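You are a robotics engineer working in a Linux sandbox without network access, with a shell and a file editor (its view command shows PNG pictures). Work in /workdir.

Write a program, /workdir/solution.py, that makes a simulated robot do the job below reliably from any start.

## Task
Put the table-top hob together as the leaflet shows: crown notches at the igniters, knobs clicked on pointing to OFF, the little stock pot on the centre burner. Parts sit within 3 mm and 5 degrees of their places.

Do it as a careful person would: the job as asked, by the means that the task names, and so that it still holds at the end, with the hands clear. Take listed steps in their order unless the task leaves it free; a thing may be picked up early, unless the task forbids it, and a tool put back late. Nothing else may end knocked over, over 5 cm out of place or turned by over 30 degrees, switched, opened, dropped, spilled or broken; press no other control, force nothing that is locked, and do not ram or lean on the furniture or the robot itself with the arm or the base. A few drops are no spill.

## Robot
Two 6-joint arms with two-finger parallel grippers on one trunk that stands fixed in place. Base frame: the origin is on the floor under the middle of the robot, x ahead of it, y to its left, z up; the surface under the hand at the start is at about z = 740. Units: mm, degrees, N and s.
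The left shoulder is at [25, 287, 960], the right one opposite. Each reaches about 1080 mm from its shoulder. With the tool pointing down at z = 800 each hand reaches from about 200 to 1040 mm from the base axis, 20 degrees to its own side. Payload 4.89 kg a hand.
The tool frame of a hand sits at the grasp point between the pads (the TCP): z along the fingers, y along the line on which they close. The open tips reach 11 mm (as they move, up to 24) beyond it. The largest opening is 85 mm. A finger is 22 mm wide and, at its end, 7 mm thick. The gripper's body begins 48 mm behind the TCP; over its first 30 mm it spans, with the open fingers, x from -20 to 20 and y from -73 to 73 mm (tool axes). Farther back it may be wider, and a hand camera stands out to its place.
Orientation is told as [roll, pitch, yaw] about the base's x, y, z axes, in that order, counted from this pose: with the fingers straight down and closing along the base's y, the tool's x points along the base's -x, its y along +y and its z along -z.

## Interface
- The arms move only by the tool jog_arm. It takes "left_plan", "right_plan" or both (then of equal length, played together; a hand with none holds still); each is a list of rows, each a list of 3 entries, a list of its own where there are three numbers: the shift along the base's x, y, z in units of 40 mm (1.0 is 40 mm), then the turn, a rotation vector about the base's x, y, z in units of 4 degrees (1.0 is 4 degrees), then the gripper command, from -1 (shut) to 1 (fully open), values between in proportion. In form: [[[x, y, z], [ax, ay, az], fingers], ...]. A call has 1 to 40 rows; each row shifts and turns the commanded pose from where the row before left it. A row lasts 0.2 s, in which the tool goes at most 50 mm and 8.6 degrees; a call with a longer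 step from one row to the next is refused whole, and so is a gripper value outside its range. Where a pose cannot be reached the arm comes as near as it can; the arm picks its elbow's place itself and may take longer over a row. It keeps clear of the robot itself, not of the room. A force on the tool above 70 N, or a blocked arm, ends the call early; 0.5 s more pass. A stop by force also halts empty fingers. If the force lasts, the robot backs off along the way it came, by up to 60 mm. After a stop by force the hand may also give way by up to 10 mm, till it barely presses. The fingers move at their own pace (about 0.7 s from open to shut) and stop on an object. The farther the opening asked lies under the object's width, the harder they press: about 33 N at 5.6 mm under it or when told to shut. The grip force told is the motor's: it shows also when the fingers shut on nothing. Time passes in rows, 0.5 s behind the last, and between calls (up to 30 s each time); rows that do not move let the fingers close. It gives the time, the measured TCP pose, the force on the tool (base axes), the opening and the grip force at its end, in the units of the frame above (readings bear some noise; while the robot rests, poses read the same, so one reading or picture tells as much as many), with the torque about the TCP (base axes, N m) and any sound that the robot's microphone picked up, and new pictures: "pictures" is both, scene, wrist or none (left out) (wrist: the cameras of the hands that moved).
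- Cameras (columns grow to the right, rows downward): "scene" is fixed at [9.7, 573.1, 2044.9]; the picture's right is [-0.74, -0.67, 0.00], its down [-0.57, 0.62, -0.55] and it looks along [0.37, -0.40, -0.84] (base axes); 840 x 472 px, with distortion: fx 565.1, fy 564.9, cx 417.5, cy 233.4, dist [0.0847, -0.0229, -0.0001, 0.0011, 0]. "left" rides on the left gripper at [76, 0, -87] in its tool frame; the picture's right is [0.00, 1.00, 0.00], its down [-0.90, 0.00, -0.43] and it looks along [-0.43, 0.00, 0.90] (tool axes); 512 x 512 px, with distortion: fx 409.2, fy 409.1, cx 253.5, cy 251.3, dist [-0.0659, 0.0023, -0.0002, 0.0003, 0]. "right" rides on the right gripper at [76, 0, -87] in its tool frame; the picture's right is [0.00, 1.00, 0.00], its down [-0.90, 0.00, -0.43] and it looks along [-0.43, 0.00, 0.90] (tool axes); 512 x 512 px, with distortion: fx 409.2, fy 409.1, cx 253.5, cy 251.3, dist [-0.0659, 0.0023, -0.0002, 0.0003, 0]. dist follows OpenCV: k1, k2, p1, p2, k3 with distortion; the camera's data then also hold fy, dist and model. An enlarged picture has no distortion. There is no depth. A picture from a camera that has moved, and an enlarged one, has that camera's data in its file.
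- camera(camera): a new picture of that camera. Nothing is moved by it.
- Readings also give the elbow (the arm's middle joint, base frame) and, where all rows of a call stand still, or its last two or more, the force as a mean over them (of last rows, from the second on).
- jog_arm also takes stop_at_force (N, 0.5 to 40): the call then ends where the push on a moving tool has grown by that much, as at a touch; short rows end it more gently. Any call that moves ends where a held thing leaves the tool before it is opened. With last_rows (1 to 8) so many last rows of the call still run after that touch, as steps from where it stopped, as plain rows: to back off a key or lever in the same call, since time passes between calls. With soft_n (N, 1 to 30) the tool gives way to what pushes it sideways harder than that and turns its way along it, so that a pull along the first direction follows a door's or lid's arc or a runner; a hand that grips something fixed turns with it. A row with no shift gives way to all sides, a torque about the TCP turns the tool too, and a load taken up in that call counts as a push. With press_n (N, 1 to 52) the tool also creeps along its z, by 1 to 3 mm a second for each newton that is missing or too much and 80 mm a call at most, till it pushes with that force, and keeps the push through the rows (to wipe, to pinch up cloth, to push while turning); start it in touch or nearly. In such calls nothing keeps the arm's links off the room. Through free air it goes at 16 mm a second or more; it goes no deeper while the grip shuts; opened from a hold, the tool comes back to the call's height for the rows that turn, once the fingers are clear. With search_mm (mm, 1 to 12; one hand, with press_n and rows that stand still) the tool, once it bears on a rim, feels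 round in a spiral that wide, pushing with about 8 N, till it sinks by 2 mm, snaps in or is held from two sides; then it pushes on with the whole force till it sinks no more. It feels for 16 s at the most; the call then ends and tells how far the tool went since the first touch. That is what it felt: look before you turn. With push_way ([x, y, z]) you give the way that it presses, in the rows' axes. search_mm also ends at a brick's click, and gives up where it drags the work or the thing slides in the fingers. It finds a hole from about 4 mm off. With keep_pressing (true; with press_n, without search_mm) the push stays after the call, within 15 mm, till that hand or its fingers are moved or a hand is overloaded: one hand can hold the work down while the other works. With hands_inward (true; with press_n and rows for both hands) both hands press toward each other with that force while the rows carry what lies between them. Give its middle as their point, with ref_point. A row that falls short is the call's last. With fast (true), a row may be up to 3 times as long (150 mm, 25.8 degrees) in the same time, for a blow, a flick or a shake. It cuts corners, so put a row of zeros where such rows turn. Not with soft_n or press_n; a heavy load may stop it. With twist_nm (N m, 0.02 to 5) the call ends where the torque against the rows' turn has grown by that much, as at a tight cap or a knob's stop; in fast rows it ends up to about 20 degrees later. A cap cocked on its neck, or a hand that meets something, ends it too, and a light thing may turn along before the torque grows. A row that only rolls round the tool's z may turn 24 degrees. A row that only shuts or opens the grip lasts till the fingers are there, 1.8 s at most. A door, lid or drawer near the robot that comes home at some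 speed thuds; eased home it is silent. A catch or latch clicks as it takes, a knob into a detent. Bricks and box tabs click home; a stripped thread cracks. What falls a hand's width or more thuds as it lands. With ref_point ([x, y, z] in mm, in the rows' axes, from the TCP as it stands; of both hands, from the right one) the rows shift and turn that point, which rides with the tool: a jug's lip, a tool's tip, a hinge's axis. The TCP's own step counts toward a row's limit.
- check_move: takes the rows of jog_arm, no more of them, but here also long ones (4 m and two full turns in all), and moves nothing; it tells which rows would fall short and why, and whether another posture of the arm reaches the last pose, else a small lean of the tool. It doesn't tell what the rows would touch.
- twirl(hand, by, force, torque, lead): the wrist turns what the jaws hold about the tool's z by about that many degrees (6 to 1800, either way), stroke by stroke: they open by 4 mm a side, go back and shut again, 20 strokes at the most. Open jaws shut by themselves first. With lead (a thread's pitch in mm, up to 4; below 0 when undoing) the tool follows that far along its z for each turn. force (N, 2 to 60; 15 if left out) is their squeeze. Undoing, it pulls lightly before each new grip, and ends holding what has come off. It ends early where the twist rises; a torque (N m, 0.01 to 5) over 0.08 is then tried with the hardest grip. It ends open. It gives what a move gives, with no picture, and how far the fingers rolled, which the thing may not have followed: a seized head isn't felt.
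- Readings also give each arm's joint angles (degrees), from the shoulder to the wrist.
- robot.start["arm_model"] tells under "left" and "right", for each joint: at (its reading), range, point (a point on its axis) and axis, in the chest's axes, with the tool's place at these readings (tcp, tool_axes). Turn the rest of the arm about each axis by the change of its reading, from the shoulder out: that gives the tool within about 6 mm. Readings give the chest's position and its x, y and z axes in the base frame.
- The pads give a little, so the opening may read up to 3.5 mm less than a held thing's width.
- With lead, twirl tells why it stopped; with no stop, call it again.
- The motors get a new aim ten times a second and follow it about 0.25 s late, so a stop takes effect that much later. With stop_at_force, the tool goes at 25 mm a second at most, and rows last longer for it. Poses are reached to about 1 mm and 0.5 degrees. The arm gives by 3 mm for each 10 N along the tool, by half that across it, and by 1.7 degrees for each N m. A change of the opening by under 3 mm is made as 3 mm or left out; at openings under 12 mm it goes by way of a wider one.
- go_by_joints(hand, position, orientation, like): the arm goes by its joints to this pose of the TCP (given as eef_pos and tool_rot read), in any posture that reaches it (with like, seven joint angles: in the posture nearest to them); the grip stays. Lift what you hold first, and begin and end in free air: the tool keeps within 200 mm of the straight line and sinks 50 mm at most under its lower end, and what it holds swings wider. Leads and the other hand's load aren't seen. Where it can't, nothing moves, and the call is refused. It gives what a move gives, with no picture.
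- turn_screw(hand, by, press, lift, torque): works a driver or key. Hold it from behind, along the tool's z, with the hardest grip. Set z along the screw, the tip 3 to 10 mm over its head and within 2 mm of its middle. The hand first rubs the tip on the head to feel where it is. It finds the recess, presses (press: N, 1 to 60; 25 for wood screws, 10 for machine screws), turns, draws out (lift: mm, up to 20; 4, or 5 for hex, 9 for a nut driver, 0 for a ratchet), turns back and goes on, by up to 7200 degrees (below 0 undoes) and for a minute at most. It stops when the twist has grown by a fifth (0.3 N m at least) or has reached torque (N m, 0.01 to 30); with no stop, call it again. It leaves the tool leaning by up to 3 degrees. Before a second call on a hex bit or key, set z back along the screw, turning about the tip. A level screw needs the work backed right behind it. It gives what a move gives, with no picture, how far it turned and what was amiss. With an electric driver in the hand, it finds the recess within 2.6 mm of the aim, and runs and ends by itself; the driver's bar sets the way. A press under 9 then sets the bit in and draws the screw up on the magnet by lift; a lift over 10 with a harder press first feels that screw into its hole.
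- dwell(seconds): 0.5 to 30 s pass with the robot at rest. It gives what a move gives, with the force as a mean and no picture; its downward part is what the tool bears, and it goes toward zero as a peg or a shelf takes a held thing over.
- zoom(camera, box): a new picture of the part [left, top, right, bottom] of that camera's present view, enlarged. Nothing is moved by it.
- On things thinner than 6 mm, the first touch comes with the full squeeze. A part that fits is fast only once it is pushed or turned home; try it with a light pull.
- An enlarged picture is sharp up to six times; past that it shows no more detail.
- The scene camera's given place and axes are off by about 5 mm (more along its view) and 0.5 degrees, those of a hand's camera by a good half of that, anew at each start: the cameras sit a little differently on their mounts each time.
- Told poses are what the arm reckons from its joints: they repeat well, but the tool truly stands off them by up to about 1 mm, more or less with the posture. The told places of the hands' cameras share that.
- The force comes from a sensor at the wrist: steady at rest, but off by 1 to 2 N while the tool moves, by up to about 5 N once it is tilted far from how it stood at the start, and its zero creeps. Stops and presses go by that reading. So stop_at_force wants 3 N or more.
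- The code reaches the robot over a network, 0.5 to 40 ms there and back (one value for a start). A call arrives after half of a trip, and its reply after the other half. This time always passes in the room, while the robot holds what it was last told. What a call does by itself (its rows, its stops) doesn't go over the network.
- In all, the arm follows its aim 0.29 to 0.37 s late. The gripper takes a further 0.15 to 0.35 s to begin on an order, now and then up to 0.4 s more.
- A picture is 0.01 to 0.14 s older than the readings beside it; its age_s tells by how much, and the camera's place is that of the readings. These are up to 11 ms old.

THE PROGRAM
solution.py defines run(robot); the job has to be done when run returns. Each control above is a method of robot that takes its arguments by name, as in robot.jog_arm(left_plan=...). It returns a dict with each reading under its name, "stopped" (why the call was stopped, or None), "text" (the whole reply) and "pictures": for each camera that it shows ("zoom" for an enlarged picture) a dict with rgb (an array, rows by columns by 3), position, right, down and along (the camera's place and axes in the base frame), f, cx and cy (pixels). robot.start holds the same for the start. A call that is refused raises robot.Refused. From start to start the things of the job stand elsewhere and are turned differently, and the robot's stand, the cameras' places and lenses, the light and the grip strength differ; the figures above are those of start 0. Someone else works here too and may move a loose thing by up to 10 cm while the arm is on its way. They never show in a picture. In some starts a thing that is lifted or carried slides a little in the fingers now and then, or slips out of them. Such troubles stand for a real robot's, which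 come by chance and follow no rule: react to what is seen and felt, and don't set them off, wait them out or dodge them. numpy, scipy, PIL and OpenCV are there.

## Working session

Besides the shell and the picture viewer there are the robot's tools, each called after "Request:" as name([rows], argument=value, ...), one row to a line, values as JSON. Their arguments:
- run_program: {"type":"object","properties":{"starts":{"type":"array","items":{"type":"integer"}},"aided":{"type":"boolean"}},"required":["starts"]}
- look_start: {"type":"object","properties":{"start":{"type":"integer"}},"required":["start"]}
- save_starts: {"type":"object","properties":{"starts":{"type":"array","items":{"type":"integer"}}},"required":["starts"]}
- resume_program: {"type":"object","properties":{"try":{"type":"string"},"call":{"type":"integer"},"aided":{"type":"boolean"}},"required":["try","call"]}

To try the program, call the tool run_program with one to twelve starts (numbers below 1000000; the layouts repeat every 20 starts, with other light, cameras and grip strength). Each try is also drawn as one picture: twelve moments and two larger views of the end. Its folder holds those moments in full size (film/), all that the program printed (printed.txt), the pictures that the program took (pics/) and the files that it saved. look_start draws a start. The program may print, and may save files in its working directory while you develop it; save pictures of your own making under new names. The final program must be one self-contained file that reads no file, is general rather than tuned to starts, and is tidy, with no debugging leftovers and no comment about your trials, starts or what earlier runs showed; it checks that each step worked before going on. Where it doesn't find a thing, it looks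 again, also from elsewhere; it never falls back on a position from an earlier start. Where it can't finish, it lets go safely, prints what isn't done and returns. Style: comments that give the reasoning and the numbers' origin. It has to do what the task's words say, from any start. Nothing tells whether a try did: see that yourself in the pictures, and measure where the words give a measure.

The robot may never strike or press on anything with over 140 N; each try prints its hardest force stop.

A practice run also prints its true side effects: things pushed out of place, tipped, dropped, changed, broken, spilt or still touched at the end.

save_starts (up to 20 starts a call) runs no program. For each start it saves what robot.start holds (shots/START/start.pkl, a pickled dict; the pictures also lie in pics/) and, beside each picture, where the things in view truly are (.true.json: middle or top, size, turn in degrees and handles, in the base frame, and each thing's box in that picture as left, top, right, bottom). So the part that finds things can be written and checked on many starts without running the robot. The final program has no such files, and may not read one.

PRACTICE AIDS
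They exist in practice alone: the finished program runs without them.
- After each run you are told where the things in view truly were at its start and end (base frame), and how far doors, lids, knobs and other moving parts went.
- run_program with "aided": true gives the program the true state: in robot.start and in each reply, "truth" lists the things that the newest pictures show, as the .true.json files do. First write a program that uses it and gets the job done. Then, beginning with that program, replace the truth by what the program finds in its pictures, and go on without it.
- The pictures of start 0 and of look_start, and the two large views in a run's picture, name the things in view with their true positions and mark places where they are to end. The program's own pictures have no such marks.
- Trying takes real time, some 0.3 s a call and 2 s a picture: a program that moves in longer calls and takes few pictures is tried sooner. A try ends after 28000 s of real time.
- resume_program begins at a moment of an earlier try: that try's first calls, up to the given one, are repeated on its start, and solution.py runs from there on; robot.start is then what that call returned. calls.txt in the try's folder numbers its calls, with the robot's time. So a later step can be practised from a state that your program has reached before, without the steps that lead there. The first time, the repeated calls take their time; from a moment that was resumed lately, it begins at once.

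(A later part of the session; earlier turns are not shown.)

```bash
cd /workdir; cat src/f_bench.py
```

```text
# ---------------------------------------------------------------- the bench

# Shares of a part's edges that have to show. Other things pass for up to 0.3 of a small part, and the
# hob's rails for 0.42 of a grate, so a find under SURE counts only when nothing better turns up.
SURE, LIKELY = 0.48, 0.35
STRAY = 100.0  # how far someone may move a loose thing
RELAYS = [pose((PANEL, side * PITCH / 2, 0)) for side in (1, -1)]  # bare panel between the spindles
# Middles of the patches of table that are searched, in the hob's frame, the likely ones first.
PATCHES = [(0, 400), (250, 400), (240, 100), (260, -300), (-20, -430),
           (0, 130), (0, -130), (0, 650), (300, 650), (300, -520), (-20, -600)]


class Thing:
    def __init__(self, kind, at, support, hob):
        self.kind, self.at, self.support = kind, at, support
        self.hob = hob  # as the arm that measured the thing finds it
        self.doubted = False  # it may have moved: still an obstacle, but to be looked for again

    def middle(self):
        return apply(self.at, (0, 0, self.kind.shape.top / 2))


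def within_range(thing, points, margin):
    """Whether the thing could touch any of the points if it were moved."""
    shape, (x, y, z) = thing.kind.shape, thing.at[:3, 3]
    low = points[points[:, 2] < z + shape.top + margin]
    return (np.hypot(low[:, 0] - x, low[:, 1] - y) < shape.radius + STRAY).any()


class Bench:
    """Knows what is where, and takes the hands about without touching any of it."""

    def __init__(self, robot):
        self.arms = [Arm(robot, "left"), Arm(robot, "right")]
        self.seats = seats()
        self.hob_shape, self.leaflet = hob_shape(), leaflet_shape()
        self.hob = None
        self.things, self.trays = [], []
        self.mishaps = []  # which hand had trouble, and in what pose
        self.busy = None  # the arm that is out over the table

    def unfitted(self):
        fitted = [seat.thing for seat in self.seats]
        return [thing for thing in self.things if thing not in fitted]

    def loose(self, kind):
        return [thing for thing in self.unfitted() if thing.kind is kind and not thing.doubted]

    def lacking(self, kind):
        return sum(seat.kind is kind and not seat.thing for seat in self.seats) - len(self.loose(kind))

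    def gaps(self, points, but=None, most=30.0):
        """How far each point is from everything except the table."""
        shapes = [(self.hob_shape, self.hob), (self.leaflet, self.hob)]
        shapes += [(tray, np.eye(4)) for tray in self.trays]
        shapes += [(thing.kind.shape, thing.at) for thing in self.things if thing is not but]
        return np.min([shape.gaps(apply(inverse(where), points), most) for shape, where in shapes], 0)

    def ground(self, points):
        """The points of the table, the trays or the hob's plate that lie under these."""
        points = points * (1, 1, 0) + (0, 0, TABLE)
        for tray in self.trays:
            points[tray.gaps(points) < 0, 2] = TABLE + TRAY
        points[self.hob_shape.solids[0](apply(inverse(self.hob), points) * (1, 1, 0) - (0, 0, 1)), 2] = TABLE + PLATE
        return points

    def places(self, centre, radius, step):
        """A grid of spots where a part may lie. The leaflet is left out: its drawings aren't parts."""
        places = self.ground(grid(span(radius, step), span(radius, step), [0]) + centre)
        x, y, _ = apply(inverse(self.hob), places).T
        return places[(x < 380) | (np.abs(y) > 250)]

    # ------------------------------------------------------------ getting about

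    def lifted(self, arm, start, end, margin):
        """Both poses, raised till the hand and its load pass between them with margin mm to spare."""
        points = hand_points(round(max(arm.opening, arm.order)), 8)
        if arm.load:
            shape = arm.load.kind.shape
            underside = shape.thinned(150).points * (1, 1, 0)
            points = np.vstack([points, apply(arm.held, underside)])
        far = np.linalg.norm((end - start)[:3, 3]) > 80
        # Loose things may have been moved. A load doesn't go high for the tall ones: it could fall.
        strays = [thing for thing in self.unfitted()
                  if far and thing is not arm.load and not (arm.load and thing.kind.large)]
        for level in min(start[2, 3], end[2, 3]) + np.arange(0, 300, 6):
            ends = [shifted(where, (0, 0, max(0, level - where[2, 3]))) for where in (start, end)]
            swept = np.vstack([apply(where, points) for where in [ends[0]] + arm.steps(*ends, 15)])
            if swept[:, 2].min() > TABLE + margin and self.gaps(swept, arm.load, margin).min() >= margin:
                topmost = not all(arm.reaches(shifted(where, (0, 0, 6)), 2) for where in ends)
                if topmost or not any(within_range(thing, swept, margin) for thing in strays):
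                    break
        return ends

    def route(self, arm, target):
        """The corners of the way on which a small load is least over anything but flat ground.

        If it slips there, it lands upright and free. It goes up onto the hob only at the hob's side,
        and then along the panel, or before, over or behind the burners.
        """
        radius = arm.load.kind.shape.radius
        rim = Shape().circle(radius, 7.5).points  # over the rails, which hardly tip it
        start, end = arm.at @ arm.held, target @ arm.held
        (_, y0, z0), (x1, y1, z1) = apply(inverse(self.hob), [start[:3, 3], end[:3, 3]])
        turned = [hand @ arm.held for hand in arm.steps(arm.at, target, 15)]

        def corner(x, y):
            point = apply(self.hob, (x, y, min(z0, z1)))
            near = min(turned, key=lambda where: np.linalg.norm(where[:3, 3] - point))
            return shifted(near, point - near[:3, 3])

        def risk(way):
            middles = np.vstack([np.linspace(a[:3, 3], b[:3, 3], round(apart(a, b) / 8), endpoint=False)
                                 for a, b in zip(way, way[1:])])
            rims = (self.ground(middles)[:, None] + rim).reshape(-1, 3)
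            uneven = (self.gaps(rims, arm.load, 1.0) < 0) | (rims[:, 2] - self.ground(rims)[:, 2] > 30)
            high_from_the_start = len(way) == 2 and abs(y0) > 250
            return len(middles) * (1 + high_from_the_start / 2) + 4 * uneven.reshape(len(middles), -1).any(1).sum()

        side = np.clip(y0, -270 - radius, 270 + radius)
        ways = [[start, corner(x, side), corner(x, y1), end] for x in (PANEL + 8, -75, x1, 80)]
        ways = [way for way in ways if all(arm.reaches(where @ inverse(arm.held), 4) for where in way[1:3])]
        return [where @ inverse(arm.held) for where in min(ways + [[start, end]], key=risk)]

    def travel(self, arm, target):
        """Up, across and down. A load is carried low and gently, in case it should slip."""
        if self.busy not in (None, arm):
            self.park(self.busy)
        self.busy = arm
        margin, stride = (25, 45) if not arm.load else (12, 20 if arm.load.kind.large else 30)
        winding = arm.load and not arm.load.kind.large and apart(arm.at, target) > 80
        corners = self.route(arm, target) if winding else [arm.at, target]
        way = [where for leg in zip(corners, corners[1:]) for where in self.lifted(arm, *leg, margin)]
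        arm.move(*way, stride=stride)
        if way[-1][2, 3] > target[2, 3] + 0.5:
            arm.move(target, stride=5, stop_at_force=10)  # by feel: something may have been moved there

    def park(self, arm):
        """Out to the arm's own side, 280 mm over the tallest thing and clear of the other's reach."""
        target = pose(arm.base + (260, 300 * arm.sign, 190), 30 * arm.sign)
        if self.hob is None:
            arm.move(target)
        else:
            self.travel(arm, target)
        self.busy = None

    def viewpoints(self, arm, point, distance):
        """One steep look at the point, and a second from at least 30 degrees off with a free view."""
        options = []
        for yaw, tilt in grid(np.arange(0, 360, 20), np.arange(10, 51, 5)):
            where = viewpoint(point, distance, yaw, tilt)
            if arm.reaches(where, 25):
                options.append((tilt + 0.05 * abs(arm.posture(where)[1]), where))
        chosen = []
        for _, where in sorted(options, key=lambda option: option[0]):
            eye = where @ LENS
            if chosen and eye[:3, 2] @ (chosen[0] @ LENS)[:3, 2] > np.cos(np.radians(32)):
                continue
            sight = point + np.outer(np.linspace(0.25, 1, 20), eye[:3, 3] - point)
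            if self.gaps(apply(where, hand_points(FULL, 8))).min() >= 30 and self.gaps(sight).min() > 15:
                chosen.append(where)
            if len(chosen) == 2:
                return chosen
        return None

    def observer(self, point, distance, arm=None):
        """An arm that can see the point twice (the given one or else the nearer), and from where."""
        for choice in sorted(self.arms, key=lambda a: (a is not arm, np.linalg.norm(a.base - point))):
            looks = self.viewpoints(choice, point, distance)
            if looks:
                return choice, looks
        raise Hitch("no hand can look there")

    def look_from(self, arm, where):
        arm.order = FULL
        self.travel(arm, where)

    # ------------------------------------------------------------ the hob and the cameras

    def find_hob(self):
        arm = self.arms[0]
        self.park(self.arms[1])
        # From 540 mm the camera takes in 600 mm of table; the first look is straight ahead.
        for x, y in ((600, 70), (600, -150), (600, 300), (800, 70), (450, 70)):
            middle = np.array([x, y, TABLE + PLATE])
            arm.move(viewpoint(middle, 540, 0, 15 if x < 700 else 30))
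            view = arm.picture(middle, 999)
            poses = [pose(middle, yaw) for yaw in span(24, 3)]
            shifts = grid(span(250, 4), span(250, 4), [0])
            scores = scan(self.hob_shape, view, poses, shifts, 4, 100)
            turn, shift = np.unravel_index(scores.argmax(), scores.shape)
            where, support = fit(self.hob_shape, shifted(poses[turn], shifts[shift]), [view],
                                 (5, 5, 5, 0.3, 0.3, 2), 5)
            if support > 0.7:
                self.hob, self.busy = where, arm
                return
        raise Hitch("the hob is nowhere in sight")

    def calibrate(self, arm):
        """Finds how the camera really sits on the hand, from looks at the hob from all round."""
        views = []
        # Turning round shows the camera's shift, and the looks at both ends show the hob's yaw.
        for y, yaw, tilt in ((-120, -25, 30), (0, -10, 45), (0, 55, 30), (140, 0, 10), (100, -85, 35),
                             (0, -140, 20)):
            point = apply(self.hob, (-50, y * arm.sign, 0))
            where = viewpoint(point, 330, yaw * arm.sign, tilt)
            if arm.reaches(where):
                self.look_from(arm, where)
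                views.append(arm.picture(point, 150))
        mount_loose, hob = (3, 3, 3, 0.4, 0.4, 0.4), self.hob
        for reach in (5, 2):
            hob, support = fit(self.hob_shape, hob, views, (5, 5, 5, 0.2, 0.2, 1), reach, mount_loose)
        if support < 0.6:
            raise Hitch("the looks at the hob don't agree")
        # Pictures leave the height open by 2 mm, as much as the tips have to spare: so touch the panel.
        spot = hob @ RELAYS[arm.sign < 0] @ pose((0, 0, tip_depth(0)))
        arm.order = 0
        self.travel(arm, shifted(spot, (0, 0, 10)))
        if arm.feel(shifted(spot, (0, 0, -6)), stride=1.5, stop_at_force=3):
            hob = shifted(hob, (0, 0, np.clip(arm.at[2, 3] - spot[2, 3], -3, 3)))
        arm.move(shifted(spot, (0, 0, 40)))
        arm.hob = self.hob = fit(self.hob_shape, hob, views, (2, 2, 0, 0.1, 0.1, 1), 2, mount_loose)[0]
        arm.mount = inverse(views[0].told) @ views[0].pose

    # ------------------------------------------------------------ the parts

    def locate(self, arm, kind, rough, views, slack):
        """As refine, but a part that may well lie flat on the ground or in a seat is taken to."""
        where, support = refine(kind, rough, views, slack)
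        levels = [0, TRAY - PLATE, -PLATE] + [seat.at[2, 3] for seat in self.seats if seat.kind is kind]
        level = min(arm.hob[2, 3] + np.array(levels), key=lambda level: abs(level - where[2, 3]))
        if tilt_of(where) < 7 and abs(level - where[2, 3]) < 3:
            flat = pose((*where[:2, 3], level), yaw_of(where))
            flat, flat_support = fit(kind.shape, flat, views, (1, 1, 0.3, 0, 0, bool(kind.period)))
            if flat_support > 0.85 * support:
                return flat, support
        return where, support

    def survey(self, centre, radius, distance, rises=(0,)):
        """What may be loose parts round the centre, each measured in two close-ups.

        With rises it allows for parts that lie that much higher, on top of something.
        """
        arm, looks = self.observer(centre, distance)
        self.look_from(arm, looks[0])
        wide = arm.picture(centre, 1.3 * radius)
        self.trays += felt_patches(wide)
        guesses = []
        for kind in dict.fromkeys(seat.kind for seat in self.seats):
            if self.lacking(kind) > 0:
                step = 5 if kind.large else 2.5
                places = self.places(centre, radius, step)
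                for thing in self.things:
                    if not thing.doubted and thing.kind is kind:
                        places = places[np.hypot(*(places - thing.at[:3, 3])[:, :2].T) > 12]
                places = np.vstack([places + (0, 0, rise) for rise in rises])
                count = self.lacking(kind) + len(rises) // 2
                guesses += [(kind, where) for where in candidates(kind, wide, places, step, count)]
        if not guesses:
            return []
        views = [[arm.close_up(*guess)] for guess in guesses]
        self.look_from(arm, looks[1])
        found = []
        for (kind, where), pair in zip(guesses, views):
            pair.append(arm.close_up(kind, where))
            roughs = [where, at_depth(kind, where, pair)] if len(rises) > 1 else [where]
            for rough in roughs:
                where, support = self.locate(arm, kind, rough, pair, 7 if kind.large else 5)
                found.append(Thing(kind, where, support, arm.hob))
        return found

    def accept(self, found, least):
        """Takes in the best finds; each replaces the nearest doubted part of its kind."""
        for new in sorted(found, key=lambda thing: -thing.support):
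            if new.support > least and self.lacking(new.kind) > 0 and not self.taken(new):
                doubted = [old for old in self.things if old.doubted and old.kind is new.kind]
                if doubted:
                    self.things.remove(min(doubted, key=lambda old: apart(old.at, new.at)))
                self.things.append(new)

    def taken(self, new):
        """Whether a known part already stands where this one seems to be."""
        return any(apart(new.at, old.at) < 0.8 * (new.kind.shape.radius + old.kind.shape.radius) / 2
                   and abs(old.at[2, 3] - new.at[2, 3]) < (12 if old.kind is new.kind else 4)
                   for old in self.things if not old.doubted and old.kind.large == new.kind.large)

    def search(self):
        """Round the places where parts were last known, then patch by patch till none is lacking."""
        patches = [(apply(self.hob, (x, y, TRAY - PLATE * (x > 120 or abs(y) > 250))), 220, (0,))
                   for x, y in PATCHES]
        found = []
        for distance in (420, 340):
            near = [(thing.middle(), 1.5 * STRAY, (0, 15, 30, 45)) for thing in self.things if thing.doubted]
            for centre, radius, rises in near + patches:
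                if not any(self.lacking(seat.kind) > 0 for seat in self.seats):
                    return
                with contextlib.suppress(Hitch):
                    found += self.survey(centre, radius, distance, rises)
                self.accept(found, SURE)
            self.accept(found, LIKELY)

    def measure(self, arm, thing):
        """The pose of a part that was just put down, from two looks."""
        kind = thing.kind
        arm, looks = self.observer(thing.middle(), 380 if kind.large else 260, arm)
        views = []
        for where in looks:
            self.look_from(arm, where)
            views.append(arm.close_up(kind, thing.at))
        thing.at, thing.support = self.locate(arm, kind, thing.at, views, 4)
        thing.hob = arm.hob
```

```bash
cd /workdir; cat src/g_work.py; cat dev/hooks.py; cat dev/st.py dev/dv.py dev/ed1.py; cat dev/mkr.sh dev/sum.sh
```

```text
# ---------------------------------------------------------------- planning a grip

ROOM = 11.0  # how much wider than a part the fingers come down over it
SLACK = 5.0  # and how much they open to let it go
CANT = 7.0  # the pot's lip stands out 4 mm, so a pad that lies on lip and wall over 32 mm leans by this
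SNAP = 1.4  # how far a knob goes down as it clicks
TRIES = 8  # goes at one seat
HOVER = 28.0  # height over its seat from which a part is lined up


def grip_pose(kind, spot, yaw, lean):
    """The hand in the part's frame. Leaning lowers a corner of the pads, so the tips go up."""
    rise = 8 * abs(np.sin(np.radians(lean)))
    cant = -CANT * np.sign(spot[1]) if kind is POT else 0
    return pose(yaw=yaw) @ pose(np.add(spot, (0, 0, rise)), 0, lean, cant) @ pose((0, 0, tip_depth(kind.width)))


def hover_pose(kind, hand):
    """Over the seat and a little beyond it, so that the camera sees it past the part."""
    beyond = 0 if kind.large else 11 if kind in (BEZEL, KNOB) else kind.shape.radius  # the panel is narrow
    return shifted(hand, pose(yaw=yaw_of(hand))[:3, 0] * beyond + (0, 0, HOVER))


def rate_grips(bench, arm, kind, where, lean, thing, opening):
    """The grips with which this arm gets at a part standing there: (spot, yaw, merit, hand)."""
    points = np.vstack([hand_points(round(kind.width + extra), 3) for extra in (0, opening)])
    grips = []
    for spot in kind.spots:
        for yaw in kind.yaws:
            hand = where @ grip_pose(kind, spot, yaw, lean)
            needed = [hand, shifted(hand, (0, 0, 130 if kind is POT else 80))]
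            if not all(map(arm.reaches, needed + [hover_pose(kind, hand)] * (opening == SLACK))):
                continue
            cloud = apply(hand, points)
            gap = bench.gaps(cloud, thing, 1.0).min()
            if gap > -1 and cloud[:, 2].min() > TABLE - 0.5:
                # The tips always end close over something, so room at the sides is judged 6 mm higher.
                room = bench.gaps(cloud + (0, 0, 6), thing, 6.0).min()
                troubles = sum(1 + 2 * (abs(wrap(yaw_of(hand) - yaw_of(old))) < 25)
                               for which, old in bench.mishaps if which is arm and apart(hand, old) < 60)
                grips.append((spot, yaw, 4 * gap + room - abs(arm.posture(hand)[1]) / 90 - troubles, hand))
    return grips


Plan = collections.namedtuple("Plan", "merit arm thing grip seat turn")


def plans(bench, things, seat, lean):
    """Every way to bring one of the things to the seat in one go."""
    kind = seat.kind
    for arm in bench.arms:
        puts = rate_grips(bench, arm, kind, arm.hob @ seat.at, lean, things[0], SLACK)
        for thing in things if puts else ():
            for spot, yaw, merit, hand in rate_grips(bench, arm, kind, thing.at, lean, thing, ROOM):
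                # The camera should see a crown's notch.
                merit -= 2 * np.cos(np.radians(yaw)) * (kind.period == 360) + abs(lean) / 4
                for put_spot, put_yaw, put_merit, put in puts:
                    if put_spot == spot and (put_yaw - yaw) % (kind.period or 1) == 0:
                        yield Plan(merit + put_merit - abs(arm.spin(hand, put)) / 90, arm, thing,
                                   grip_pose(kind, spot, yaw, lean), seat, put_yaw - yaw)


def relay_seats(bench, thing):
    """The free spots on the panel where a small part can wait for a new grip."""
    rim = Shape().circle(thing.kind.shape.radius, 5).points
    return [Seat("relay", thing.kind, *spot[:3, 3]) for spot in RELAYS
            if not thing.kind.large and bench.gaps(apply(bench.hob @ spot, rim), thing).min() > 2]


def choose_plan(bench, things, seat):
    """An upright hand if it reaches; else a small lean, a change of hands, or a greater lean."""
    waiting = any(apart(things[0].at, bench.hob @ spot) < 10 for spot in RELAYS)
    relays = [] if waiting else relay_seats(bench, things[0])
    for targets, leans in (([seat], [0]), ([seat], [-10, 10]), (relays, [0]), (relays, [-10, 10, -20, 20]),
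                           ([seat] + relays, [-20, 20, -30, 30])):
        options = [plan for target in targets for lean in leans for plan in plans(bench, things, target, lean)]
        if options:
            return max(options, key=lambda plan: plan.merit)
    raise Hitch("there is no way to grip it")


# ---------------------------------------------------------------- picking and placing


def take(bench, arm, thing, grip):
    kind = thing.kind
    arm.order = kind.width + ROOM
    bench.travel(arm, thing.at @ grip @ pose((0, 0, 60)))
    view = arm.close_up(kind, thing.at)
    where, support = fit(kind.shape, thing.at, [view], (2, 2, 0.2, 0.2, 0.2, 1.5 * bool(kind.period)), 2.5)
    if support < LIKELY or colour_share(kind, view, where) < 0.4:
        raise Hitch("it isn't where it was")
    thing.at, hand = where, where @ grip
    # Two stages: the second makes up for what the first was off by.
    arm.move(hand @ pose((0, 0, 14)), stride=5, stop_at_force=6)
    arm.feel(hand, stride=4, stop_at_force=6)
    if arm.miss(hand) > 2.5:
        raise Hitch("the fingers met something")
    arm.grip(0)
    arm.load, arm.held, arm.origin = thing, inverse(arm.at) @ thing.at, arm.at
    if abs(arm.opening - kind.width) > 3:
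        let_go(arm)
        raise Hitch("the grip isn't of the right width")


def holding(arm):
    return arm.load is not None and arm.opening > max(0.8, arm.load.kind.width - 6)


def look_at_load(arm):
    """Finds how the part sits in the fingers now: it may have sagged or slid."""
    if not holding(arm):
        raise Hitch("it slipped out")
    kind, expected = arm.load.kind, arm.at @ arm.held
    view = arm.close_up(kind, expected)
    tips = arm.at @ pose((0, 0, 5 - tip_depth(kind.width)))
    turns = grid(span(8, 2), span(16, 2), [0]) if kind.large else grid(span(5, 5), span(20, 5), [0])
    poses = [tips @ nudge(np.r_[0, 0, 0, turn]) @ inverse(tips) @ expected for turn in turns]
    shifts = grid(span(8, 1), [0], span(6, 1)) @ arm.at[:3, :3].T
    scores = scan(kind.shape, view, poses, shifts, 1.5)
    turn, shift = np.unravel_index(scores.argmax(), scores.shape)
    # One picture hardly tells a small part's lean from a shift, so it counts only if it shows plainly.
    kept, slid = (fit(kind.shape, start, [view], (1, 1, 0.7, lean, lean, 1.5 * bool(kind.period)))
                  for start, lean in ((expected, 1.5 * kind.large), (shifted(poses[turn], shifts[shift]), 1.5)))
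    where, support = slid if slid[1] > kept[1] + 0.06 else kept
    if support < LIKELY:
        raise Hitch("it can't be made out in the fingers")
    if kind is POT:
        # No handle shows, but a pot that has gone sideways has swung about the fingers.
        (x0, y0, _), (x1, y1, _) = (apply(inverse(at), tips[:3, 3]) for at in (expected, where))
        where = where @ pose(yaw=np.degrees(np.arctan2(y1, x1) - np.arctan2(y0, x0)))
    arm.held = inverse(arm.at) @ where


def sight_seat(arm, seat):
    """The seat's pose as this same camera sees it now, so that its errors cancel with the load's."""
    where = arm.hob @ seat.at
    if seat.landmark is None:
        return where
    shape = Shape().add(seat.landmark).add(arm.load.kind.shape, inverse(where) @ arm.at @ arm.held, edges=False)
    view = arm.picture(where[:3, 3], max(55, 1.2 * np.abs(seat.landmark.points).max()))
    seen, support = fit(shape, where, [view], (1.5, 1.5, 0.1, 0, 0, 0), 2.0)
    if support < LIKELY:
        raise Hitch("its seat doesn't look right")
    return seen


def put(bench, arm, seat, turn):
    def hand_for(where):
        return where @ pose(yaw=turn) @ inverse(arm.held)

    def depth():
        return seat.kind.shape.top - apply(inverse(arm.held), (0, 0, -tip_depth(seat.kind.width)))[2]

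    taken = depth()
    arm.move(shifted(arm.at, (0, 0, 30)), stride=8)
    look_at_load(arm)
    if depth() < 0.55 * taken:
        raise Hitch("it hangs by its edge")
    hover = hover_pose(seat.kind, hand_for(arm.hob @ seat.at))
    bench.travel(arm, bench.lifted(arm, hover, hover, 8)[0])
    look_at_load(arm)
    hand = hand_for(sight_seat(arm, seat))
    fingers = apply(hand, hand_points(round(seat.kind.width), 3))
    if not arm.reaches(hand, 0) or bench.gaps(fingers, arm.load, 1.0).min() < -2.5:
        raise Hitch("it has slid too far in the fingers")
    bench.travel(arm, shifted(hand, (0, 0, HOVER)))
    for height in (19, 12):
        arm.move(shifted(hand, (0, 0, height)), stride=5, stop_at_force=6)
    sink(arm, seat, hand)
    let_go(arm)


def sink(arm, seat, hand):
    """Lowers the part till its seat bears it."""
    kind = seat.kind
    clicks = kind is KNOB and seat.landmark is not None

    def proud():
        if not holding(arm):
            raise Hitch("it slipped out")
        return arm.at[2, 3] - hand[2, 3] - SNAP * clicks

    arm.feel(shifted(hand, (0, 0, -3)), stride=2, stop_at_force=7 if kind is POT else 4)  # it weighs 7 N
    if proud() > 1.2:
        # It stands on a lead-in: push a little harder, and give way sideways.
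        arm.rise(-3 - proud(), stride=1.5, stop_at_force=10, soft_n=2)
    if proud() > 2.5 and not kind.large:
        arm.jog([STILL] * 3, press_n=10, search_mm=4, push_way=[0, 0, -1])
    if proud() > 2.5:
        raise Hitch("it doesn't sink into its seat")
    if clicks:
        # A push fit takes 30 N at most, for which the arm gives 9 mm. It lets go again at over 15 N.
        arm.rise(-18, stride=1.5, stop_at_force=30)
        if not arm.rise(24, stride=1, stop_at_force=4) or proud() > 2:
            raise Hitch("it hasn't clicked on")


def let_go(arm):
    arm.load.at, arm.load = arm.at @ arm.held, None
    arm.grip(arm.opening + SLACK + 1)
    arm.move(arm.at @ pose((0, 0, 45)), stride=10)


def set_down(bench, arm, grip):
    """Puts the load on a free spot of the panel or back where it came from, whichever is nearer."""
    kind, hands = arm.load.kind, [arm.origin]
    for seat in relay_seats(bench, arm.load):
        for yaw in range(0, 360, 15):
            hand = arm.hob @ seat.at @ pose(yaw=yaw) @ grip
            fingers = apply(hand, hand_points(round(kind.width + SLACK), 3))
            if arm.reaches(hand) and bench.gaps(fingers + (0, 0, 2), arm.load).min() > 1:
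                hands.append(hand)
    hand = min(hands, key=lambda hand: arm.miss(hand) + abs(arm.spin(arm.at, hand)))
    if apart(arm.at, hand) > 5:
        arm.rise(HOVER, stride=5, stop_at_force=30)
    bench.travel(arm, shifted(hand, (0, 0, HOVER)))
    arm.feel(hand, stride=3, stop_at_force=4)
    let_go(arm)


def recover(bench, plan):
    """Leaves the hand empty and clear, and the part to be looked for again."""
    arm = plan.arm
    bench.mishaps += [(arm, arm.at), (arm, plan.thing.at @ plan.grip)]
    plan.thing.doubted = True
    with contextlib.suppress(Hitch):
        if holding(arm):
            set_down(bench, arm, plan.grip)
    with contextlib.suppress(Hitch):
        if holding(arm):
            arm.rise(-150, stride=4, stop_at_force=4)
        if arm.load:
            let_go(arm)
        else:
            arm.move(arm.at @ pose((0, 0, 45)), stride=10)


def fault(thing, seat):
    """What is wrong with the way the part sits, or None. The limits are a little under the task's.

    Nothing centres the pot, so there the limit also leaves a millimetre for the error in measuring.
    """
    off = inverse(thing.hob @ seat.at) @ thing.at
    if np.hypot(*off[:2, 3]) > (2.0 if seat.kind is POT else 2.7) or abs(off[2, 3]) > 2:
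        return "it sits off its place"
    if tilt_of(off) > 4.5 or abs(wrap(yaw_of(off), seat.kind.period or 1)) > 4:
        return "it sits askew"
    return None


def bring(bench, seat):
    """Takes a part to its seat, or to the panel on its way there."""
    things = bench.loose(seat.kind)
    for thing in things:
        if seat.kind is not KNOB and not fault(thing, seat):  # it fell into place; a knob needs its push
            seat.thing = thing
            return
    # One that is already on the hob goes first, since it may be in the way.
    on_hob = [thing for thing in things if thing.at[2, 3] > TABLE + PLATE - 10]
    plan = choose_plan(bench, on_hob[:1] or things, seat)
    arm, thing = plan.arm, plan.thing
    try:
        take(bench, arm, thing, plan.grip)
        put(bench, arm, plan.seat, plan.turn)
        bench.measure(arm, thing)
        if thing.support < LIKELY:
            raise Hitch("it isn't where it was put")
    except Hitch:
        recover(bench, plan)
        raise
    if plan.seat is seat:
        problem = fault(thing, seat)
        if problem:
            raise Hitch(problem)
        seat.thing = thing


def assemble(bench):
    bench.find_hob()
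    for arm in bench.arms:
        bench.calibrate(arm)
    bench.search()
    for seat in bench.seats:
        tries = 0
        while not seat.thing:
            tries += 1
            if tries > TRIES:
                return  # what follows would stand on it or come out of order
            if bench.lacking(seat.kind) > 0:
                bench.search()
            if not bench.loose(seat.kind):
                raise Hitch(f"{seat.name}: it is nowhere to be seen")
            try:
                bring(bench, seat)
            except Hitch as hitch:
                print(f"{seat.name}: {hitch}")


def run(robot):
    bench = Bench(robot)
    try:
        assemble(bench)
    except Hitch as hitch:
        print(hitch)
    with contextlib.suppress(Hitch):
        bench.park(bench.busy or bench.arms[0])
    left = [seat.name for seat in bench.seats if not seat.thing]
    print("Not done: " + ", ".join(left) if left else "The hob is put together.")


# ======== development hooks (not part of the solution)
import sys, time, pickle, traceback, os
np.set_printoptions(precision=2, suppress=True, linewidth=200)
_LOG = open("log.txt", "w", buffering=1)
_T = {"t": 0.0, "n": 0, "calls": 0, "bench": None}
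def _log(*a): print(f"[{_T['calls']} {_T['t']:.0f}s]", *a, file=_LOG)
def _p(w): return f"{w[:3,3].round(2)} y{yaw_of(w):.1f} t{tilt_of(w):.1f}"
def _h(w): return _p(inverse(_T["bench"].hob) @ w) if _T["bench"].hob is not None else _p(w)
_print = print
def print(*a, **k):
    _print(*a, **k)
    if "file" not in k: _log("PRINT", *a)
_binit = Bench.__init__
def _bi(self, robot): _binit(self, robot); _T["bench"] = self
Bench.__init__ = _bi
_jog = Arm.jog
def _j(self, rows, **o):
    r = _jog(self, rows, **o); _T["t"] = r["t"]; _T["calls"] += 1
    extra = [l[:200] for l in r["text"].split("\n") if l and not l.startswith(("left_", "right_", "chest", "t:")) and "joints allow" not in l]
    if o or extra or not np.any([np.abs(np.r_[x]).max() for x in rows]):
        _log("  jog", self.side, len(rows), o, _h(self.at), "F", r[self.side + "_contact_force"], "w", self.opening, extra)
    return r
Arm.jog = _j
_pic = Arm.picture
def _pc(self, point, radius):
    v = _pic(self, point, radius); _T["calls"] += 1; v.n = _T["calls"]
    os.makedirs("v", exist_ok=True)
    cv2.imwrite(f"v/{v.n}.png", v.rgb[..., ::-1].astype(np.uint8))
    pickle.dump(dict(f=v.f, centre=v.centre, told=v.told, mount=self.mount, at=self.at, opening=self.opening, hob=self.hob, side=self.side, held=self.held, load=self.load and self.load.kind.name), open(f"v/{v.n}.pkl", "wb"))
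    return v
Arm.picture = _pc
_fit = fit
def fit(shape, where, views, loose, *a, **k):
    w, s = _fit(shape, where, views, loose, *a, **k)
    who = sys._getframe(1).f_code.co_name
    if who not in ("refine",):
        d = inverse(where) @ w
        _log("  fit", who, [v.n for v in views], _h(w), "d", d[:3, 3].round(2), turn_between(np.eye(4), d).round(1), f"s{s:.2f}")
    return w, s
_refine = refine
def refine(kind, rough, views, slack):
    w, s = _refine(kind, rough, views, slack)
    _log("  refine", kind.name, [v.n for v in views], _h(rough), "->", _h(w), f"s{s:.2f}")
    return w, s
_cal = Bench.calibrate
def _c(self, arm):
    _cal(self, arm); _log("CAL", arm.side, arm.hob[:3, 3].round(2), turn_between(np.eye(4), arm.hob).round(2), arm.mount[:3, 3].round(2))
Bench.calibrate = _c
_sur = Bench.survey
def _s(self, centre, *a):
    _log("SURVEY", apply(inverse(self.hob), centre).round(), a)
    try: return _sur(self, centre, *a)
    except Hitch as h: _log("  survey hitch", h); raise
Bench.survey = _s
_acc = Bench.accept
def _a(self, found, least):
    n = list(self.things); _acc(self, found, least)
    for t in self.things:
        if t not in n: _log("  FOUND", t.kind.name, _h(t.at), f"s{t.support:.2f}")
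Bench.accept = _a
_cand = candidates
def candidates(kind, view, places, step, count):
    out = _cand(kind, view, places, step, count)
    for w in out: _log("  cand", kind.name, _h(w), f"c{scan(kind.shape, view, [w], np.zeros((1, 3)), step)[0, 0] * colour_share(kind, view, w)[0]:.2f}")
    return out
_cp = choose_plan
def choose_plan(bench, things, seat):
    t = time.process_time(); p = _cp(bench, things, seat)
    _log("PLAN", seat.name, "->", p.seat.name, p.arm.side, _h(p.thing.at), "grip", _p(p.grip), "turn", p.turn, f"merit {p.merit:.1f} cpu {time.process_time()-t:.1f}")
    return p
_lal = look_at_load
def look_at_load(arm):
    old = arm.held; _lal(arm); d = arm.held @ inverse(old)
    _log("  held", _p(arm.held), "moved", (arm.held - old)[:3, 3].round(2), turn_between(old, arm.held).round(1))
_sink = sink
def sink(arm, seat, hand, *a):
    _log("  goal", _h(hand), "now off", (arm.at - hand)[:3, 3].round(2), turn_between(hand, arm.at).round(1))
    try: _sink(arm, seat, hand, *a)
    finally: _log("  SUNK", seat.name, "off", (arm.at - hand)[:3, 3].round(2), turn_between(hand, arm.at).round(1))
_fault = fault
def fault(thing, seat):
    f = _fault(thing, seat)
    if apart(thing.at, thing.hob @ seat.at) < 30: _log("RESULT", seat.name, _p(inverse(thing.hob @ seat.at) @ thing.at), f"s{thing.support:.2f}", f)
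    return f
_route = Bench.route
def _rt(self, arm, target):
    w = _route(self, arm, target); _log("  route", [(inverse(self.hob) @ c @ arm.held)[:3, 3].round() for c in w]); return w
Bench.route = _rt
_run = run
def run(robot):
    try: _run(robot)
    except Exception:
        _log(traceback.format_exc()); raise
    finally: _print(f"t {_T['t']:.0f} cpu {time.process_time():.0f}")
_slab = Shape.slab
def _sl(self, corners, top): self.corners = corners; return _slab(self, corners, top)
Shape.slab = _sl
def _dump(bench):
    st = bench.arms[0].robot.start
    start = {"arm_model": st["arm_model"], "chest position": st["chest position"],
             "pictures": {s: {k: st["pictures"][s][k] for k in ("f", "cx", "cy")} for s in ("left", "right")}}
    os.makedirs("state", exist_ok=True)
    pickle.dump(dict(start=start, arms=[(a.mount, a.hob, a.order) for a in bench.arms], hob=bench.hob,
                     things=[(t.kind.name, t.at, t.support, t.doubted) for t in bench.things],
                     seats=[bench.things.index(s.thing) if s.thing else None for s in bench.seats],
                     trays=[t.corners for t in bench.trays], busy=bench.busy and bench.busy.side, mishaps=[(a.side, m) for a, m in bench.mishaps]),
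                open(f"state/{_T['calls']}.pkl", "wb"))
_bring = bring
def bring(bench, seat): _dump(bench); return _bring(bench, seat)
_search = Bench.search
def _se(self): _dump(self); return _search(self)
Bench.search = _se
exec(open('/workdir/dev/dv.py').read())
import base64,time
def state(run,n=None):
    d=glob.glob(f'/workdir/runs/{run}')[0]
    if n is None: n=max(int(os.path.basename(f)[:-4]) for f in glob.glob(d+'/state/*.pkl'))
    S=pickle.load(open(f'{d}/state/{n}.pkl','rb'))
    class R: start=dict(pickle.load(open('/workdir/shots/0/start.pkl','rb')),**S['start'])
    b=Bench(R); b.hob=S['hob']
    b.mishaps=[(b.arms[m[0]=='right'],m[1]) for m in S['mishaps'] if isinstance(m,tuple)]
    for a,(m,h,o) in zip(b.arms,S['arms']): a.mount,a.hob,a.order=m,h,o
    K={s.kind.name:s.kind for s in b.seats}
    for n,at,s,d in S['things']: b.things.append(Thing(K[n],at,s,b.hob)); b.things[-1].doubted=d
    for s,i in zip(b.seats,S['seats']): s.thing=None if i is None else b.things[i]
    b.trays=[Shape().slab(c,TABLE+TRAY+1) for c in S['trays']]
    return b
def hp(b,w): d=inverse(b.hob)@w; return f'{d[:3,3].round(1)} y{yaw_of(d):.0f} t{tilt_of(d):.1f}'
import sys,glob,pickle,os,json
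exec(''.join(open(f).read() for f in sorted(glob.glob('/workdir/src/*.py'))))
from scipy.optimize import least_squares
np.set_printoptions(precision=2,suppress=True,linewidth=160)
def shots(run): return pickle.load(open(glob.glob(f'/workdir/runs/{run:03d}_*/shots.pkl')[0],'rb'))
def draw(view, items, k=1, gamma=0.7):
    im=(255*(view.rgb/255)**gamma).astype(np.uint8)[...,::-1].copy()
    im=cv2.resize(im,None,fx=k,fy=k,interpolation=cv2.INTER_CUBIC)
    im[cv2.resize(view.blocked,None,fx=k,fy=k,interpolation=cv2.INTER_NEAREST)>0]//=2
    for shape,where in items:
        i,p,n=view.edges_of(shape,where)
        if not len(i): continue
        o,s=view.crossings(p,n,3); hit=(s*(np.abs(o)<1.3)).max(1)
        for q,h in zip(p,hit):
            cv2.circle(im,tuple(np.round(((q+.5)*k-.5)*8).astype(int)),8,(0,255,0) if h>.4 else (255,0,255),-1,cv2.LINE_AA,3)
    return im
def tile(ims,cols,name,size=None):
    if size: ims=[cv2.resize(i,None,fx=size/max(i.shape[:2]),fy=size/max(i.shape[:2]),interpolation=cv2.INTER_AREA) for i in ims]
    H=max(i.shape[0] for i in ims);W=max(i.shape[1] for i in ims)
    ims=[cv2.copyMakeBorder(i,0,H-i.shape[0],0,W-i.shape[1],0) for i in ims]
    while len(ims)%cols: ims.append(ims[0]*0)
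    cv2.imwrite(name,np.vstack([np.hstack(ims[i:i+cols]) for i in range(0,len(ims),cols)]))
def locate(shape,where,view,r=6,zs=(0,),step=0.7):
    sh=grid(span(r,step),span(r,step),zs); sc=scan(shape,view,[where],sh,step)[0]
    return shifted(where,sh[sc.argmax()])
def bundle(build, x0, prior, groups, sig=(3,2,1.5,1,1,0.8)):
    """build(x)-> list per view of (view, shape, where, camera pose)"""
    x=np.array(x0,float)
    for s in sig:
        obs=[]
        for v,sh,w,cam in build(x):
            v.pose=cam
            i,p,n=v.edges_of(sh,w); o,st=v.crossings(p,n,3*s+1)
            wt=st*np.exp(-.5*(o/s)**2); wt/=wt.sum(1,keepdims=True)+.15
            obs.append((i,p,n,(wt*o).sum(1)/(wt.sum(1)+1e-9),np.sqrt(wt.sum(1))))
        def res(x):
            r=[(((v.project(apply(w,sh.points[i]),cam)-p)*n).sum(1)-o)*wt for (v,sh,w,cam),(i,p,n,o,wt) in zip(build(x),obs)]
            return np.concatenate(r+[(x-x0)/prior])
        r0=res(x); J=np.array([(res(x+1e-3*e)-r0)/1e-3 for e in np.eye(len(x))]).T
        x=x-np.linalg.lstsq(J,r0,rcond=None)[0]
    return x, np.sqrt(np.mean(res(x)**2)), np.sqrt(np.diag(np.linalg.inv(J.T@J)))
def load(run,start): return pickle.load(open(f'/workdir/runs/{run:03d}_start{start}/shots.pkl','rb'))
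def VV(S,k):
    p=S[k]; return View(p,S['mount_'+p['hand']],p['blocked'].copy())
SETS=[(8,0),(8,12)]+[(9,s) for s in (21,23,26,28,30,33,38,39)]
def plane(v,W,o,eu,ev,ur,vr,k,tick=5):
    """rectify onto plane; u to the right, v up"""
    us=np.arange(ur[0],ur[1],1/k); vs=np.arange(vr[1],vr[0],-1/k)
    P=np.array(o,float)+us[None,:,None]*np.array(eu,float)+vs[:,None,None]*np.array(ev,float)
    im=cv2.remap(v.rgb,v.project(apply(W,P)).astype(np.float32),None,cv2.INTER_LINEAR); im=(255*(im/255)**.6).astype(np.uint8)[...,::-1].copy(); ov=im.copy()
    if not tick: return im
    for t in np.arange(np.ceil(ur[0]/tick)*tick,ur[1],tick):
        c=int(round((t-ur[0])*k)); cv2.line(ov,(c,0),(c,9999),(255,255,0),1); cv2.putText(im,f'{t:.0f}',(c+1,len(vs)-3),0,.33,(0,0,255),1)
    for t in np.arange(np.ceil(vr[0]/tick)*tick,vr[1],tick):
        c=int(round((vr[1]-t)*k)); cv2.line(ov,(0,c),(9999,c),(255,255,0),1); cv2.putText(im,f'{t:.0f}',(1,c-2),0,.33,(0,0,255),1)
    return cv2.addWeighted(im,.8,ov,.2,0)
import re
TRUTH={}
for l in open('/workdir/all_truth.txt'):
    if l.startswith('=='): _s=int(l.split()[1]); TRUTH[_s]=[]; continue
    m=re.match(r'\s+(.*?) \[(.*?)\] \[(.*?)\] (\S+)(.*)',l)
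    n=m[1].replace('burner ','').replace('knob bezel','bezel').replace('little stock ','').replace('ringed ','').replace('brass control ','')
    c=np.array(eval(m[2]),float); c[2]-=eval(m[3])[2]/2
    TRUTH[_s].append((n,c,float(m[4])+90))
KINDS=[v for v in list(globals().values()) if isinstance(v,Kind)]
def RV(run,n):
    """a view saved by the hooks, and its record"""
    d=run if os.path.isdir(str(run)) else glob.glob(f'/workdir/runs/{run}*')[0]
    r=pickle.load(open(f'{d}/v/{n}.pkl','rb')); t=r['told']
    v=View(dict(rgb=cv2.imread(f'{d}/v/{n}.png')[...,::-1],f=r['f'],cx=r['centre'][0],cy=r['centre'][1],right=t[:3,0],down=t[:3,1],along=t[:3,2],position=t[:3,3]),r['mount'])
    for ranges in hand_boxes(r['opening'])[0]: v.cover(apply(r['at'],grid(*ranges)))
    v.r=r
    return v
import re
def sub(f, old, new, n=1):
    p=f'/workdir/src/{f}.py'; s=open(p).read()
    assert s.count(old)>=1, (f, old)
    assert n!=1 or s.count(old)==1, (f, old, s.count(old))
    open(p,'w').write(s.replace(old,new))
#!/bin/sh
# dev/mkr.sh state.pkl [extra]
cd /workdir; cat src/*.py dev/hooks.py dev/resume.py $2 > solution.py; echo "_STATE = '$(base64 -w0 $1)'" >> solution.py
#!/bin/sh
# summary of runs: dev/sum.sh 013
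for d in /workdir/runs/$1_*; do echo "== $d: $(grep -c RESULT $d/log.txt) results; $(tail -n 1 $d/printed.txt)"; grep -E "PRINT|Error|Traceback|heard|-> relay" $d/log.txt | grep -v "heard: snap'" | sed -E 's/jog.*(heard[^]]*)\].*/\1/' | cut -c1-170; done
```

```bash
cd /workdir; ls runs | tail -14; grep -nE "SURVEY|FOUND|PRINT" runs/021_start13/log.txt | head -70; echo; grep -nE "bezel" runs/021_start13/log.txt | head -60
```

```text
019_start8
020_start8
021_start10
021_start12
021_start13
021_start15
021_start16
021_start17
021_start18
021_start19
021_start4
021_start5
021_start7
021_start9
14:[36 77s] SURVEY [  0. 400. -54.] (220, 420, (0,))
52:[70 92s]   FOUND big crown [-127.2   399.52  -54.34] y-29.1 t0.1 s0.71
53:[70 92s]   FOUND ring cover [ 23.97 369.7  -54.56] y0.1 t0.1 s0.68
54:[70 92s]   FOUND inner crown [118.01 414.86 -54.24] y0.2 t0.1 s0.53
55:[70 92s] SURVEY [250. 400. -54.] (220, 420, (0,))
82:[93 109s]   FOUND inner cover [237.77 365.25 -62.74] y0.1 t0.1 s0.68
83:[93 109s]   FOUND side grate [234.87 195.83 -55.57] y0.1 t0.1 s0.64
84:[93 109s] SURVEY [240. 100. -54.] (220, 420, (0,))
102:[110 123s]   FOUND side grate [236.52  21.45 -54.46] y0.1 t0.1 s0.68
103:[110 123s]   FOUND bezel [34.76  6.94 -6.07] y1.0 t41.7 s0.48
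104:[110 123s] SURVEY [ 260. -300.  -54.] (220, 420, (0,))
123:[128 140s]   FOUND centre grate [ 237.44 -174.82  -53.15] y0.1 t0.1 s0.74
124:[128 140s]   FOUND pot [ 253.52 -436.56  -62.5 ] y2.0 t0.1 s0.70
125:[128 140s]   FOUND medium cover [ 107.62 -426.89  -53.27] y0.1 t0.1 s0.51
126:[128 140s] SURVEY [ -20. -430.  -54.] (220, 420, (0,))
150:[147 152s]   FOUND medium crown [  22.64 -333.02  -53.8 ] y-130.4 t0.1 s0.77
151:[147 152s]   FOUND knob [-166.4  -394.92  -53.87] y170.8 t0.1 s0.72
152:[147 152s]   FOUND knob [ -71.34 -454.    -54.07] y107.6 t0.1 s0.69
153:[147 152s]   FOUND small crown [  90.16 -552.1   -62.77] y75.7 t0.1 s0.68
154:[147 152s]   FOUND bezel [ -64.24 -311.05  -53.76] y0.1 t0.1 s0.59
155:[147 152s]   FOUND bezel [ -64.25 -379.97  -53.76] y0.1 t0.1 s0.59
156:[147 152s]   FOUND small cover [ -53.07 -549.91  -62.97] y0.1 t0.1 s0.57
157:[147 152s] SURVEY [  0. 130.   9.] (220, 420, (0,))
160:[153 168s] SURVEY [   0. -130.    9.] (220, 420, (0,))
164:[159 183s]   FOUND knob [-137.82 -314.06  -53.82] y49.9 t0.1 s0.73
414:[396 726s] PRINT left bezel: there is no way to grip it
415:[396 726s] PRINT left bezel: there is no way to grip it
416:[396 726s] PRINT left bezel: there is no way to grip it
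417:[396 726s] PRINT left bezel: there is no way to grip it
418:[396 726s] PRINT left bezel: there is no way to grip it
419:[396 726s] PRINT left bezel: there is no way to grip it
420:[396 726s] PRINT left bezel: there is no way to grip it
421:[396 726s] PRINT left bezel: there is no way to grip it
422:[397 762s] PRINT Not done: left bezel, middle bezel, right bezel, left knob, middle knob, right knob, pot

24:[39 85s]   cand bezel [ 90.15 227.61   0.49] y0.1 t0.1 c0.26
25:[39 85s]   cand bezel [117.79 210.17 -62.47] y0.1 t0.1 c0.24
45:[65 92s]   refine bezel [49, 65] [ 90.15 227.61   0.49] y0.1 t0.1 -> [ 86.01 230.94   4.86] y0.1 t5.2 s0.16
46:[66 92s]   refine bezel [50, 66] [117.79 210.17 -62.47] y0.1 t0.1 -> [120.45 207.18 -63.14] y0.1 t3.2 s0.12
61:[72 102s]   cand bezel [117.48 414.81 -53.4 ] y0.1 t0.1 c0.72
62:[72 102s]   cand bezel [240.06 369.99 -62.19] y0.1 t0.1 c0.46
63:[72 102s]   cand bezel [332.72 260.12 -62.06] y0.1 t0.1 c0.24
75:[89 109s]   refine bezel [78, 89] [117.48 414.81 -53.4 ] y0.1 t0.1 -> [115.79 415.74 -51.06] y0.1 t3.6 s0.15
77:[90 109s]   refine bezel [79, 90] [240.06 369.99 -62.19] y0.1 t0.1 -> [236.47 365.11 -65.92] y-0.9 t26.3 s0.07
78:[91 109s]   refine bezel [80, 91] [332.72 260.12 -62.06] y0.1 t0.1 -> [327.   254.19 -67.71] y0.1 t1.9 s0.04
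88:[95 116s]   cand bezel [114.77 267.32 -62.45] y0.1 t0.1 c0.35
89:[95 116s]   cand bezel [25.03  9.67  0.29] y0.1 t0.1 c0.34
90:[95 116s]   cand bezel [167.23 299.9  -62.35] y0.1 t0.1 c0.31
97:[107 123s]   refine bezel [99, 107] [114.77 267.32 -62.45] y0.1 t0.1 -> [115.17 264.04 -67.37] y0.1 t4.5 s0.12
98:[108 123s]   refine bezel [100, 108] [25.03  9.67  0.29] y0.1 t0.1 -> [34.76  6.94 -6.07] y1.0 t41.7 s0.48
99:[109 123s]   refine bezel [101, 109] [167.23 299.9  -62.35] y0.1 t0.1 -> [167.   295.74 -61.1 ] y0.1 t2.7 s0.13
103:[110 123s]   FOUND bezel [34.76  6.94 -6.07] y1.0 t41.7 s0.48
108:[113 133s]   cand bezel [ 342.71 -434.88  -62.29] y0.1 t0.1 c0.45
109:[113 133s]   cand bezel [ 89.58 -80.27   0.38] y0.1 t0.1 c0.28
117:[125 140s]   refine bezel [117, 125] [ 342.71 -434.88  -62.29] y0.1 t0.1 -> [ 346.31 -440.55  -62.66] y0.1 t2.5 s0.05
119:[126 140s]   refine bezel [118, 126] [ 89.58 -80.27   0.38] y0.1 t0.1 -> [ 87.48 -86.3    0.32] y0.9 t28.9 s0.28
130:[130 147s]   cand bezel [ -65.07 -380.07  -54.01] y0.1 t0.1 c0.96
131:[130 147s]   cand bezel [ -65.17 -310.07  -53.98] y0.1 t0.1 c0.95
141:[143 152s]   refine bezel [134, 143] [ -65.07 -380.07  -54.01] y0.1 t0.1 -> [ -64.21 -380.02  -53.76] y0.1 t0.7 s0.59
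143:[144 152s]   refine bezel [135, 144] [ -65.17 -310.07  -53.98] y0.1 t0.1 -> [ -64.2  -310.93  -53.66] y0.1 t1.0 s0.59
154:[147 152s]   FOUND bezel [ -64.24 -311.05  -53.76] y0.1 t0.1 s0.59
155:[147 152s]   FOUND bezel [ -64.25 -379.97  -53.76] y0.1 t0.1 s0.59
414:[396 726s] PRINT left bezel: there is no way to grip it
415:[396 726s] PRINT left bezel: there is no way to grip it
416:[396 726s] PRINT left bezel: there is no way to grip it
417:[396 726s] PRINT left bezel: there is no way to grip it
418:[396 726s] PRINT left bezel: there is no way to grip it
419:[396 726s] PRINT left bezel: there is no way to grip it
420:[396 726s] PRINT left bezel: there is no way to grip it
421:[396 726s] PRINT left bezel: there is no way to grip it
422:[397 762s] PRINT Not done: left bezel, middle bezel, right bezel, left knob, middle knob, right knob, pot
```

```bash
cd /workdir; grep -nE "small cover" runs/021_start4/log.txt | head -30; grep -hE "FOUND" runs/021_*/log.txt | awk '{print}' | sed -E 's/.*FOUND (.*) \[.*\] y.* t([0-9.]+) s([0-9.]+)/\3 \2 \1/' | sort -n | head -50
```

```text
21:[39 87s]   cand small cover [-149.97  377.26  -53.53] y0.1 t0.2 c0.59
43:[64 96s]   refine small cover [46, 64] [-149.97  377.26  -53.53] y0.1 t0.2 -> [-145.53  383.16  -48.69] y0.2 t20.7 s0.10
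64:[76 103s]   cand small cover [112.81 224.78 -61.69] y0.1 t0.2 c0.42
76:[92 110s]   refine small cover [79, 92] [112.81 224.78 -61.69] y0.1 t0.2 -> [107.7  222.06 -61.5 ] y0.1 t3.5 s0.18
96:[103 118s]   cand small cover [114.78 254.8  -61.66] y0.1 t0.2 c0.47
104:[114 124s]   refine small cover [105, 114] [114.78 254.8  -61.66] y0.1 t0.2 -> [116.44 255.26 -59.33] y0.1 t0.9 s0.18
120:[123 134s]   cand small cover [ 110.07 -345.24  -53.15] y0.1 t0.2 c0.85
133:[138 139s]   refine small cover [126, 138] [ 110.07 -345.24  -53.15] y0.1 t0.2 -> [ 111.09 -346.01  -55.51] y-0.2 t5.1 s0.58
148:[146 139s]   FOUND small cover [ 111.09 -346.01  -55.51] y-0.2 t5.1 s0.58
363:[336 533s] PRINT small cover: there is no way to grip it
364:[336 533s] PRINT small cover: there is no way to grip it
365:[336 533s] PRINT small cover: there is no way to grip it
366:[336 533s] PRINT small cover: there is no way to grip it
367:[336 533s] PRINT small cover: there is no way to grip it
368:[336 533s] PRINT small cover: there is no way to grip it
369:[336 533s] PRINT small cover: there is no way to grip it
370:[336 533s] PRINT small cover: there is no way to grip it
371:[337 570s] PRINT Not done: small cover, left grate, middle grate, right grate, left bezel, middle bezel, right bezel, left knob, middle knob, right knob, pot
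0.39 24.0 knob
0.48 0.1 inner crown
0.48 41.7 bezel
0.49 0.1 big crown
0.49 0.1 inner cover
0.49 0.2 medium cover
0.51 0.1 bezel
0.51 0.1 inner crown
0.51 0.1 medium cover
0.52 0.0 inner crown
0.52 0.1 bezel
0.52 13.7 bezel
0.53 0.1 bezel
0.53 0.1 inner crown
0.53 0.1 inner crown
0.53 0.2 inner crown
0.53 0.3 medium cover
0.54 0.1 inner cover
0.54 0.1 medium cover
0.54 0.2 bezel
0.54 0.3 bezel
0.54 17.3 knob
0.55 0.1 bezel
0.55 0.1 bezel
0.55 0.2 bezel
0.55 0.2 inner crown
0.55 0.2 knob
0.56 0.1 medium cover
0.56 0.2 bezel
0.57 0.1 bezel
0.57 0.1 small cover
0.57 0.2 bezel
0.57 0.2 ring cover
0.57 0.3 inner cover
0.58 0.1 bezel
0.58 0.1 medium crown
0.58 0.1 ring cover
0.58 0.2 big crown
0.58 5.1 small cover
0.59 0.1 bezel
0.59 0.1 bezel
0.59 0.1 knob
0.59 0.2 inner crown
0.59 0.3 inner crown
0.59 21.0 knob
0.60 0.1 big crown
0.60 0.1 big crown
0.60 0.1 inner crown
0.60 0.1 knob
0.60 0.1 ring cover
```

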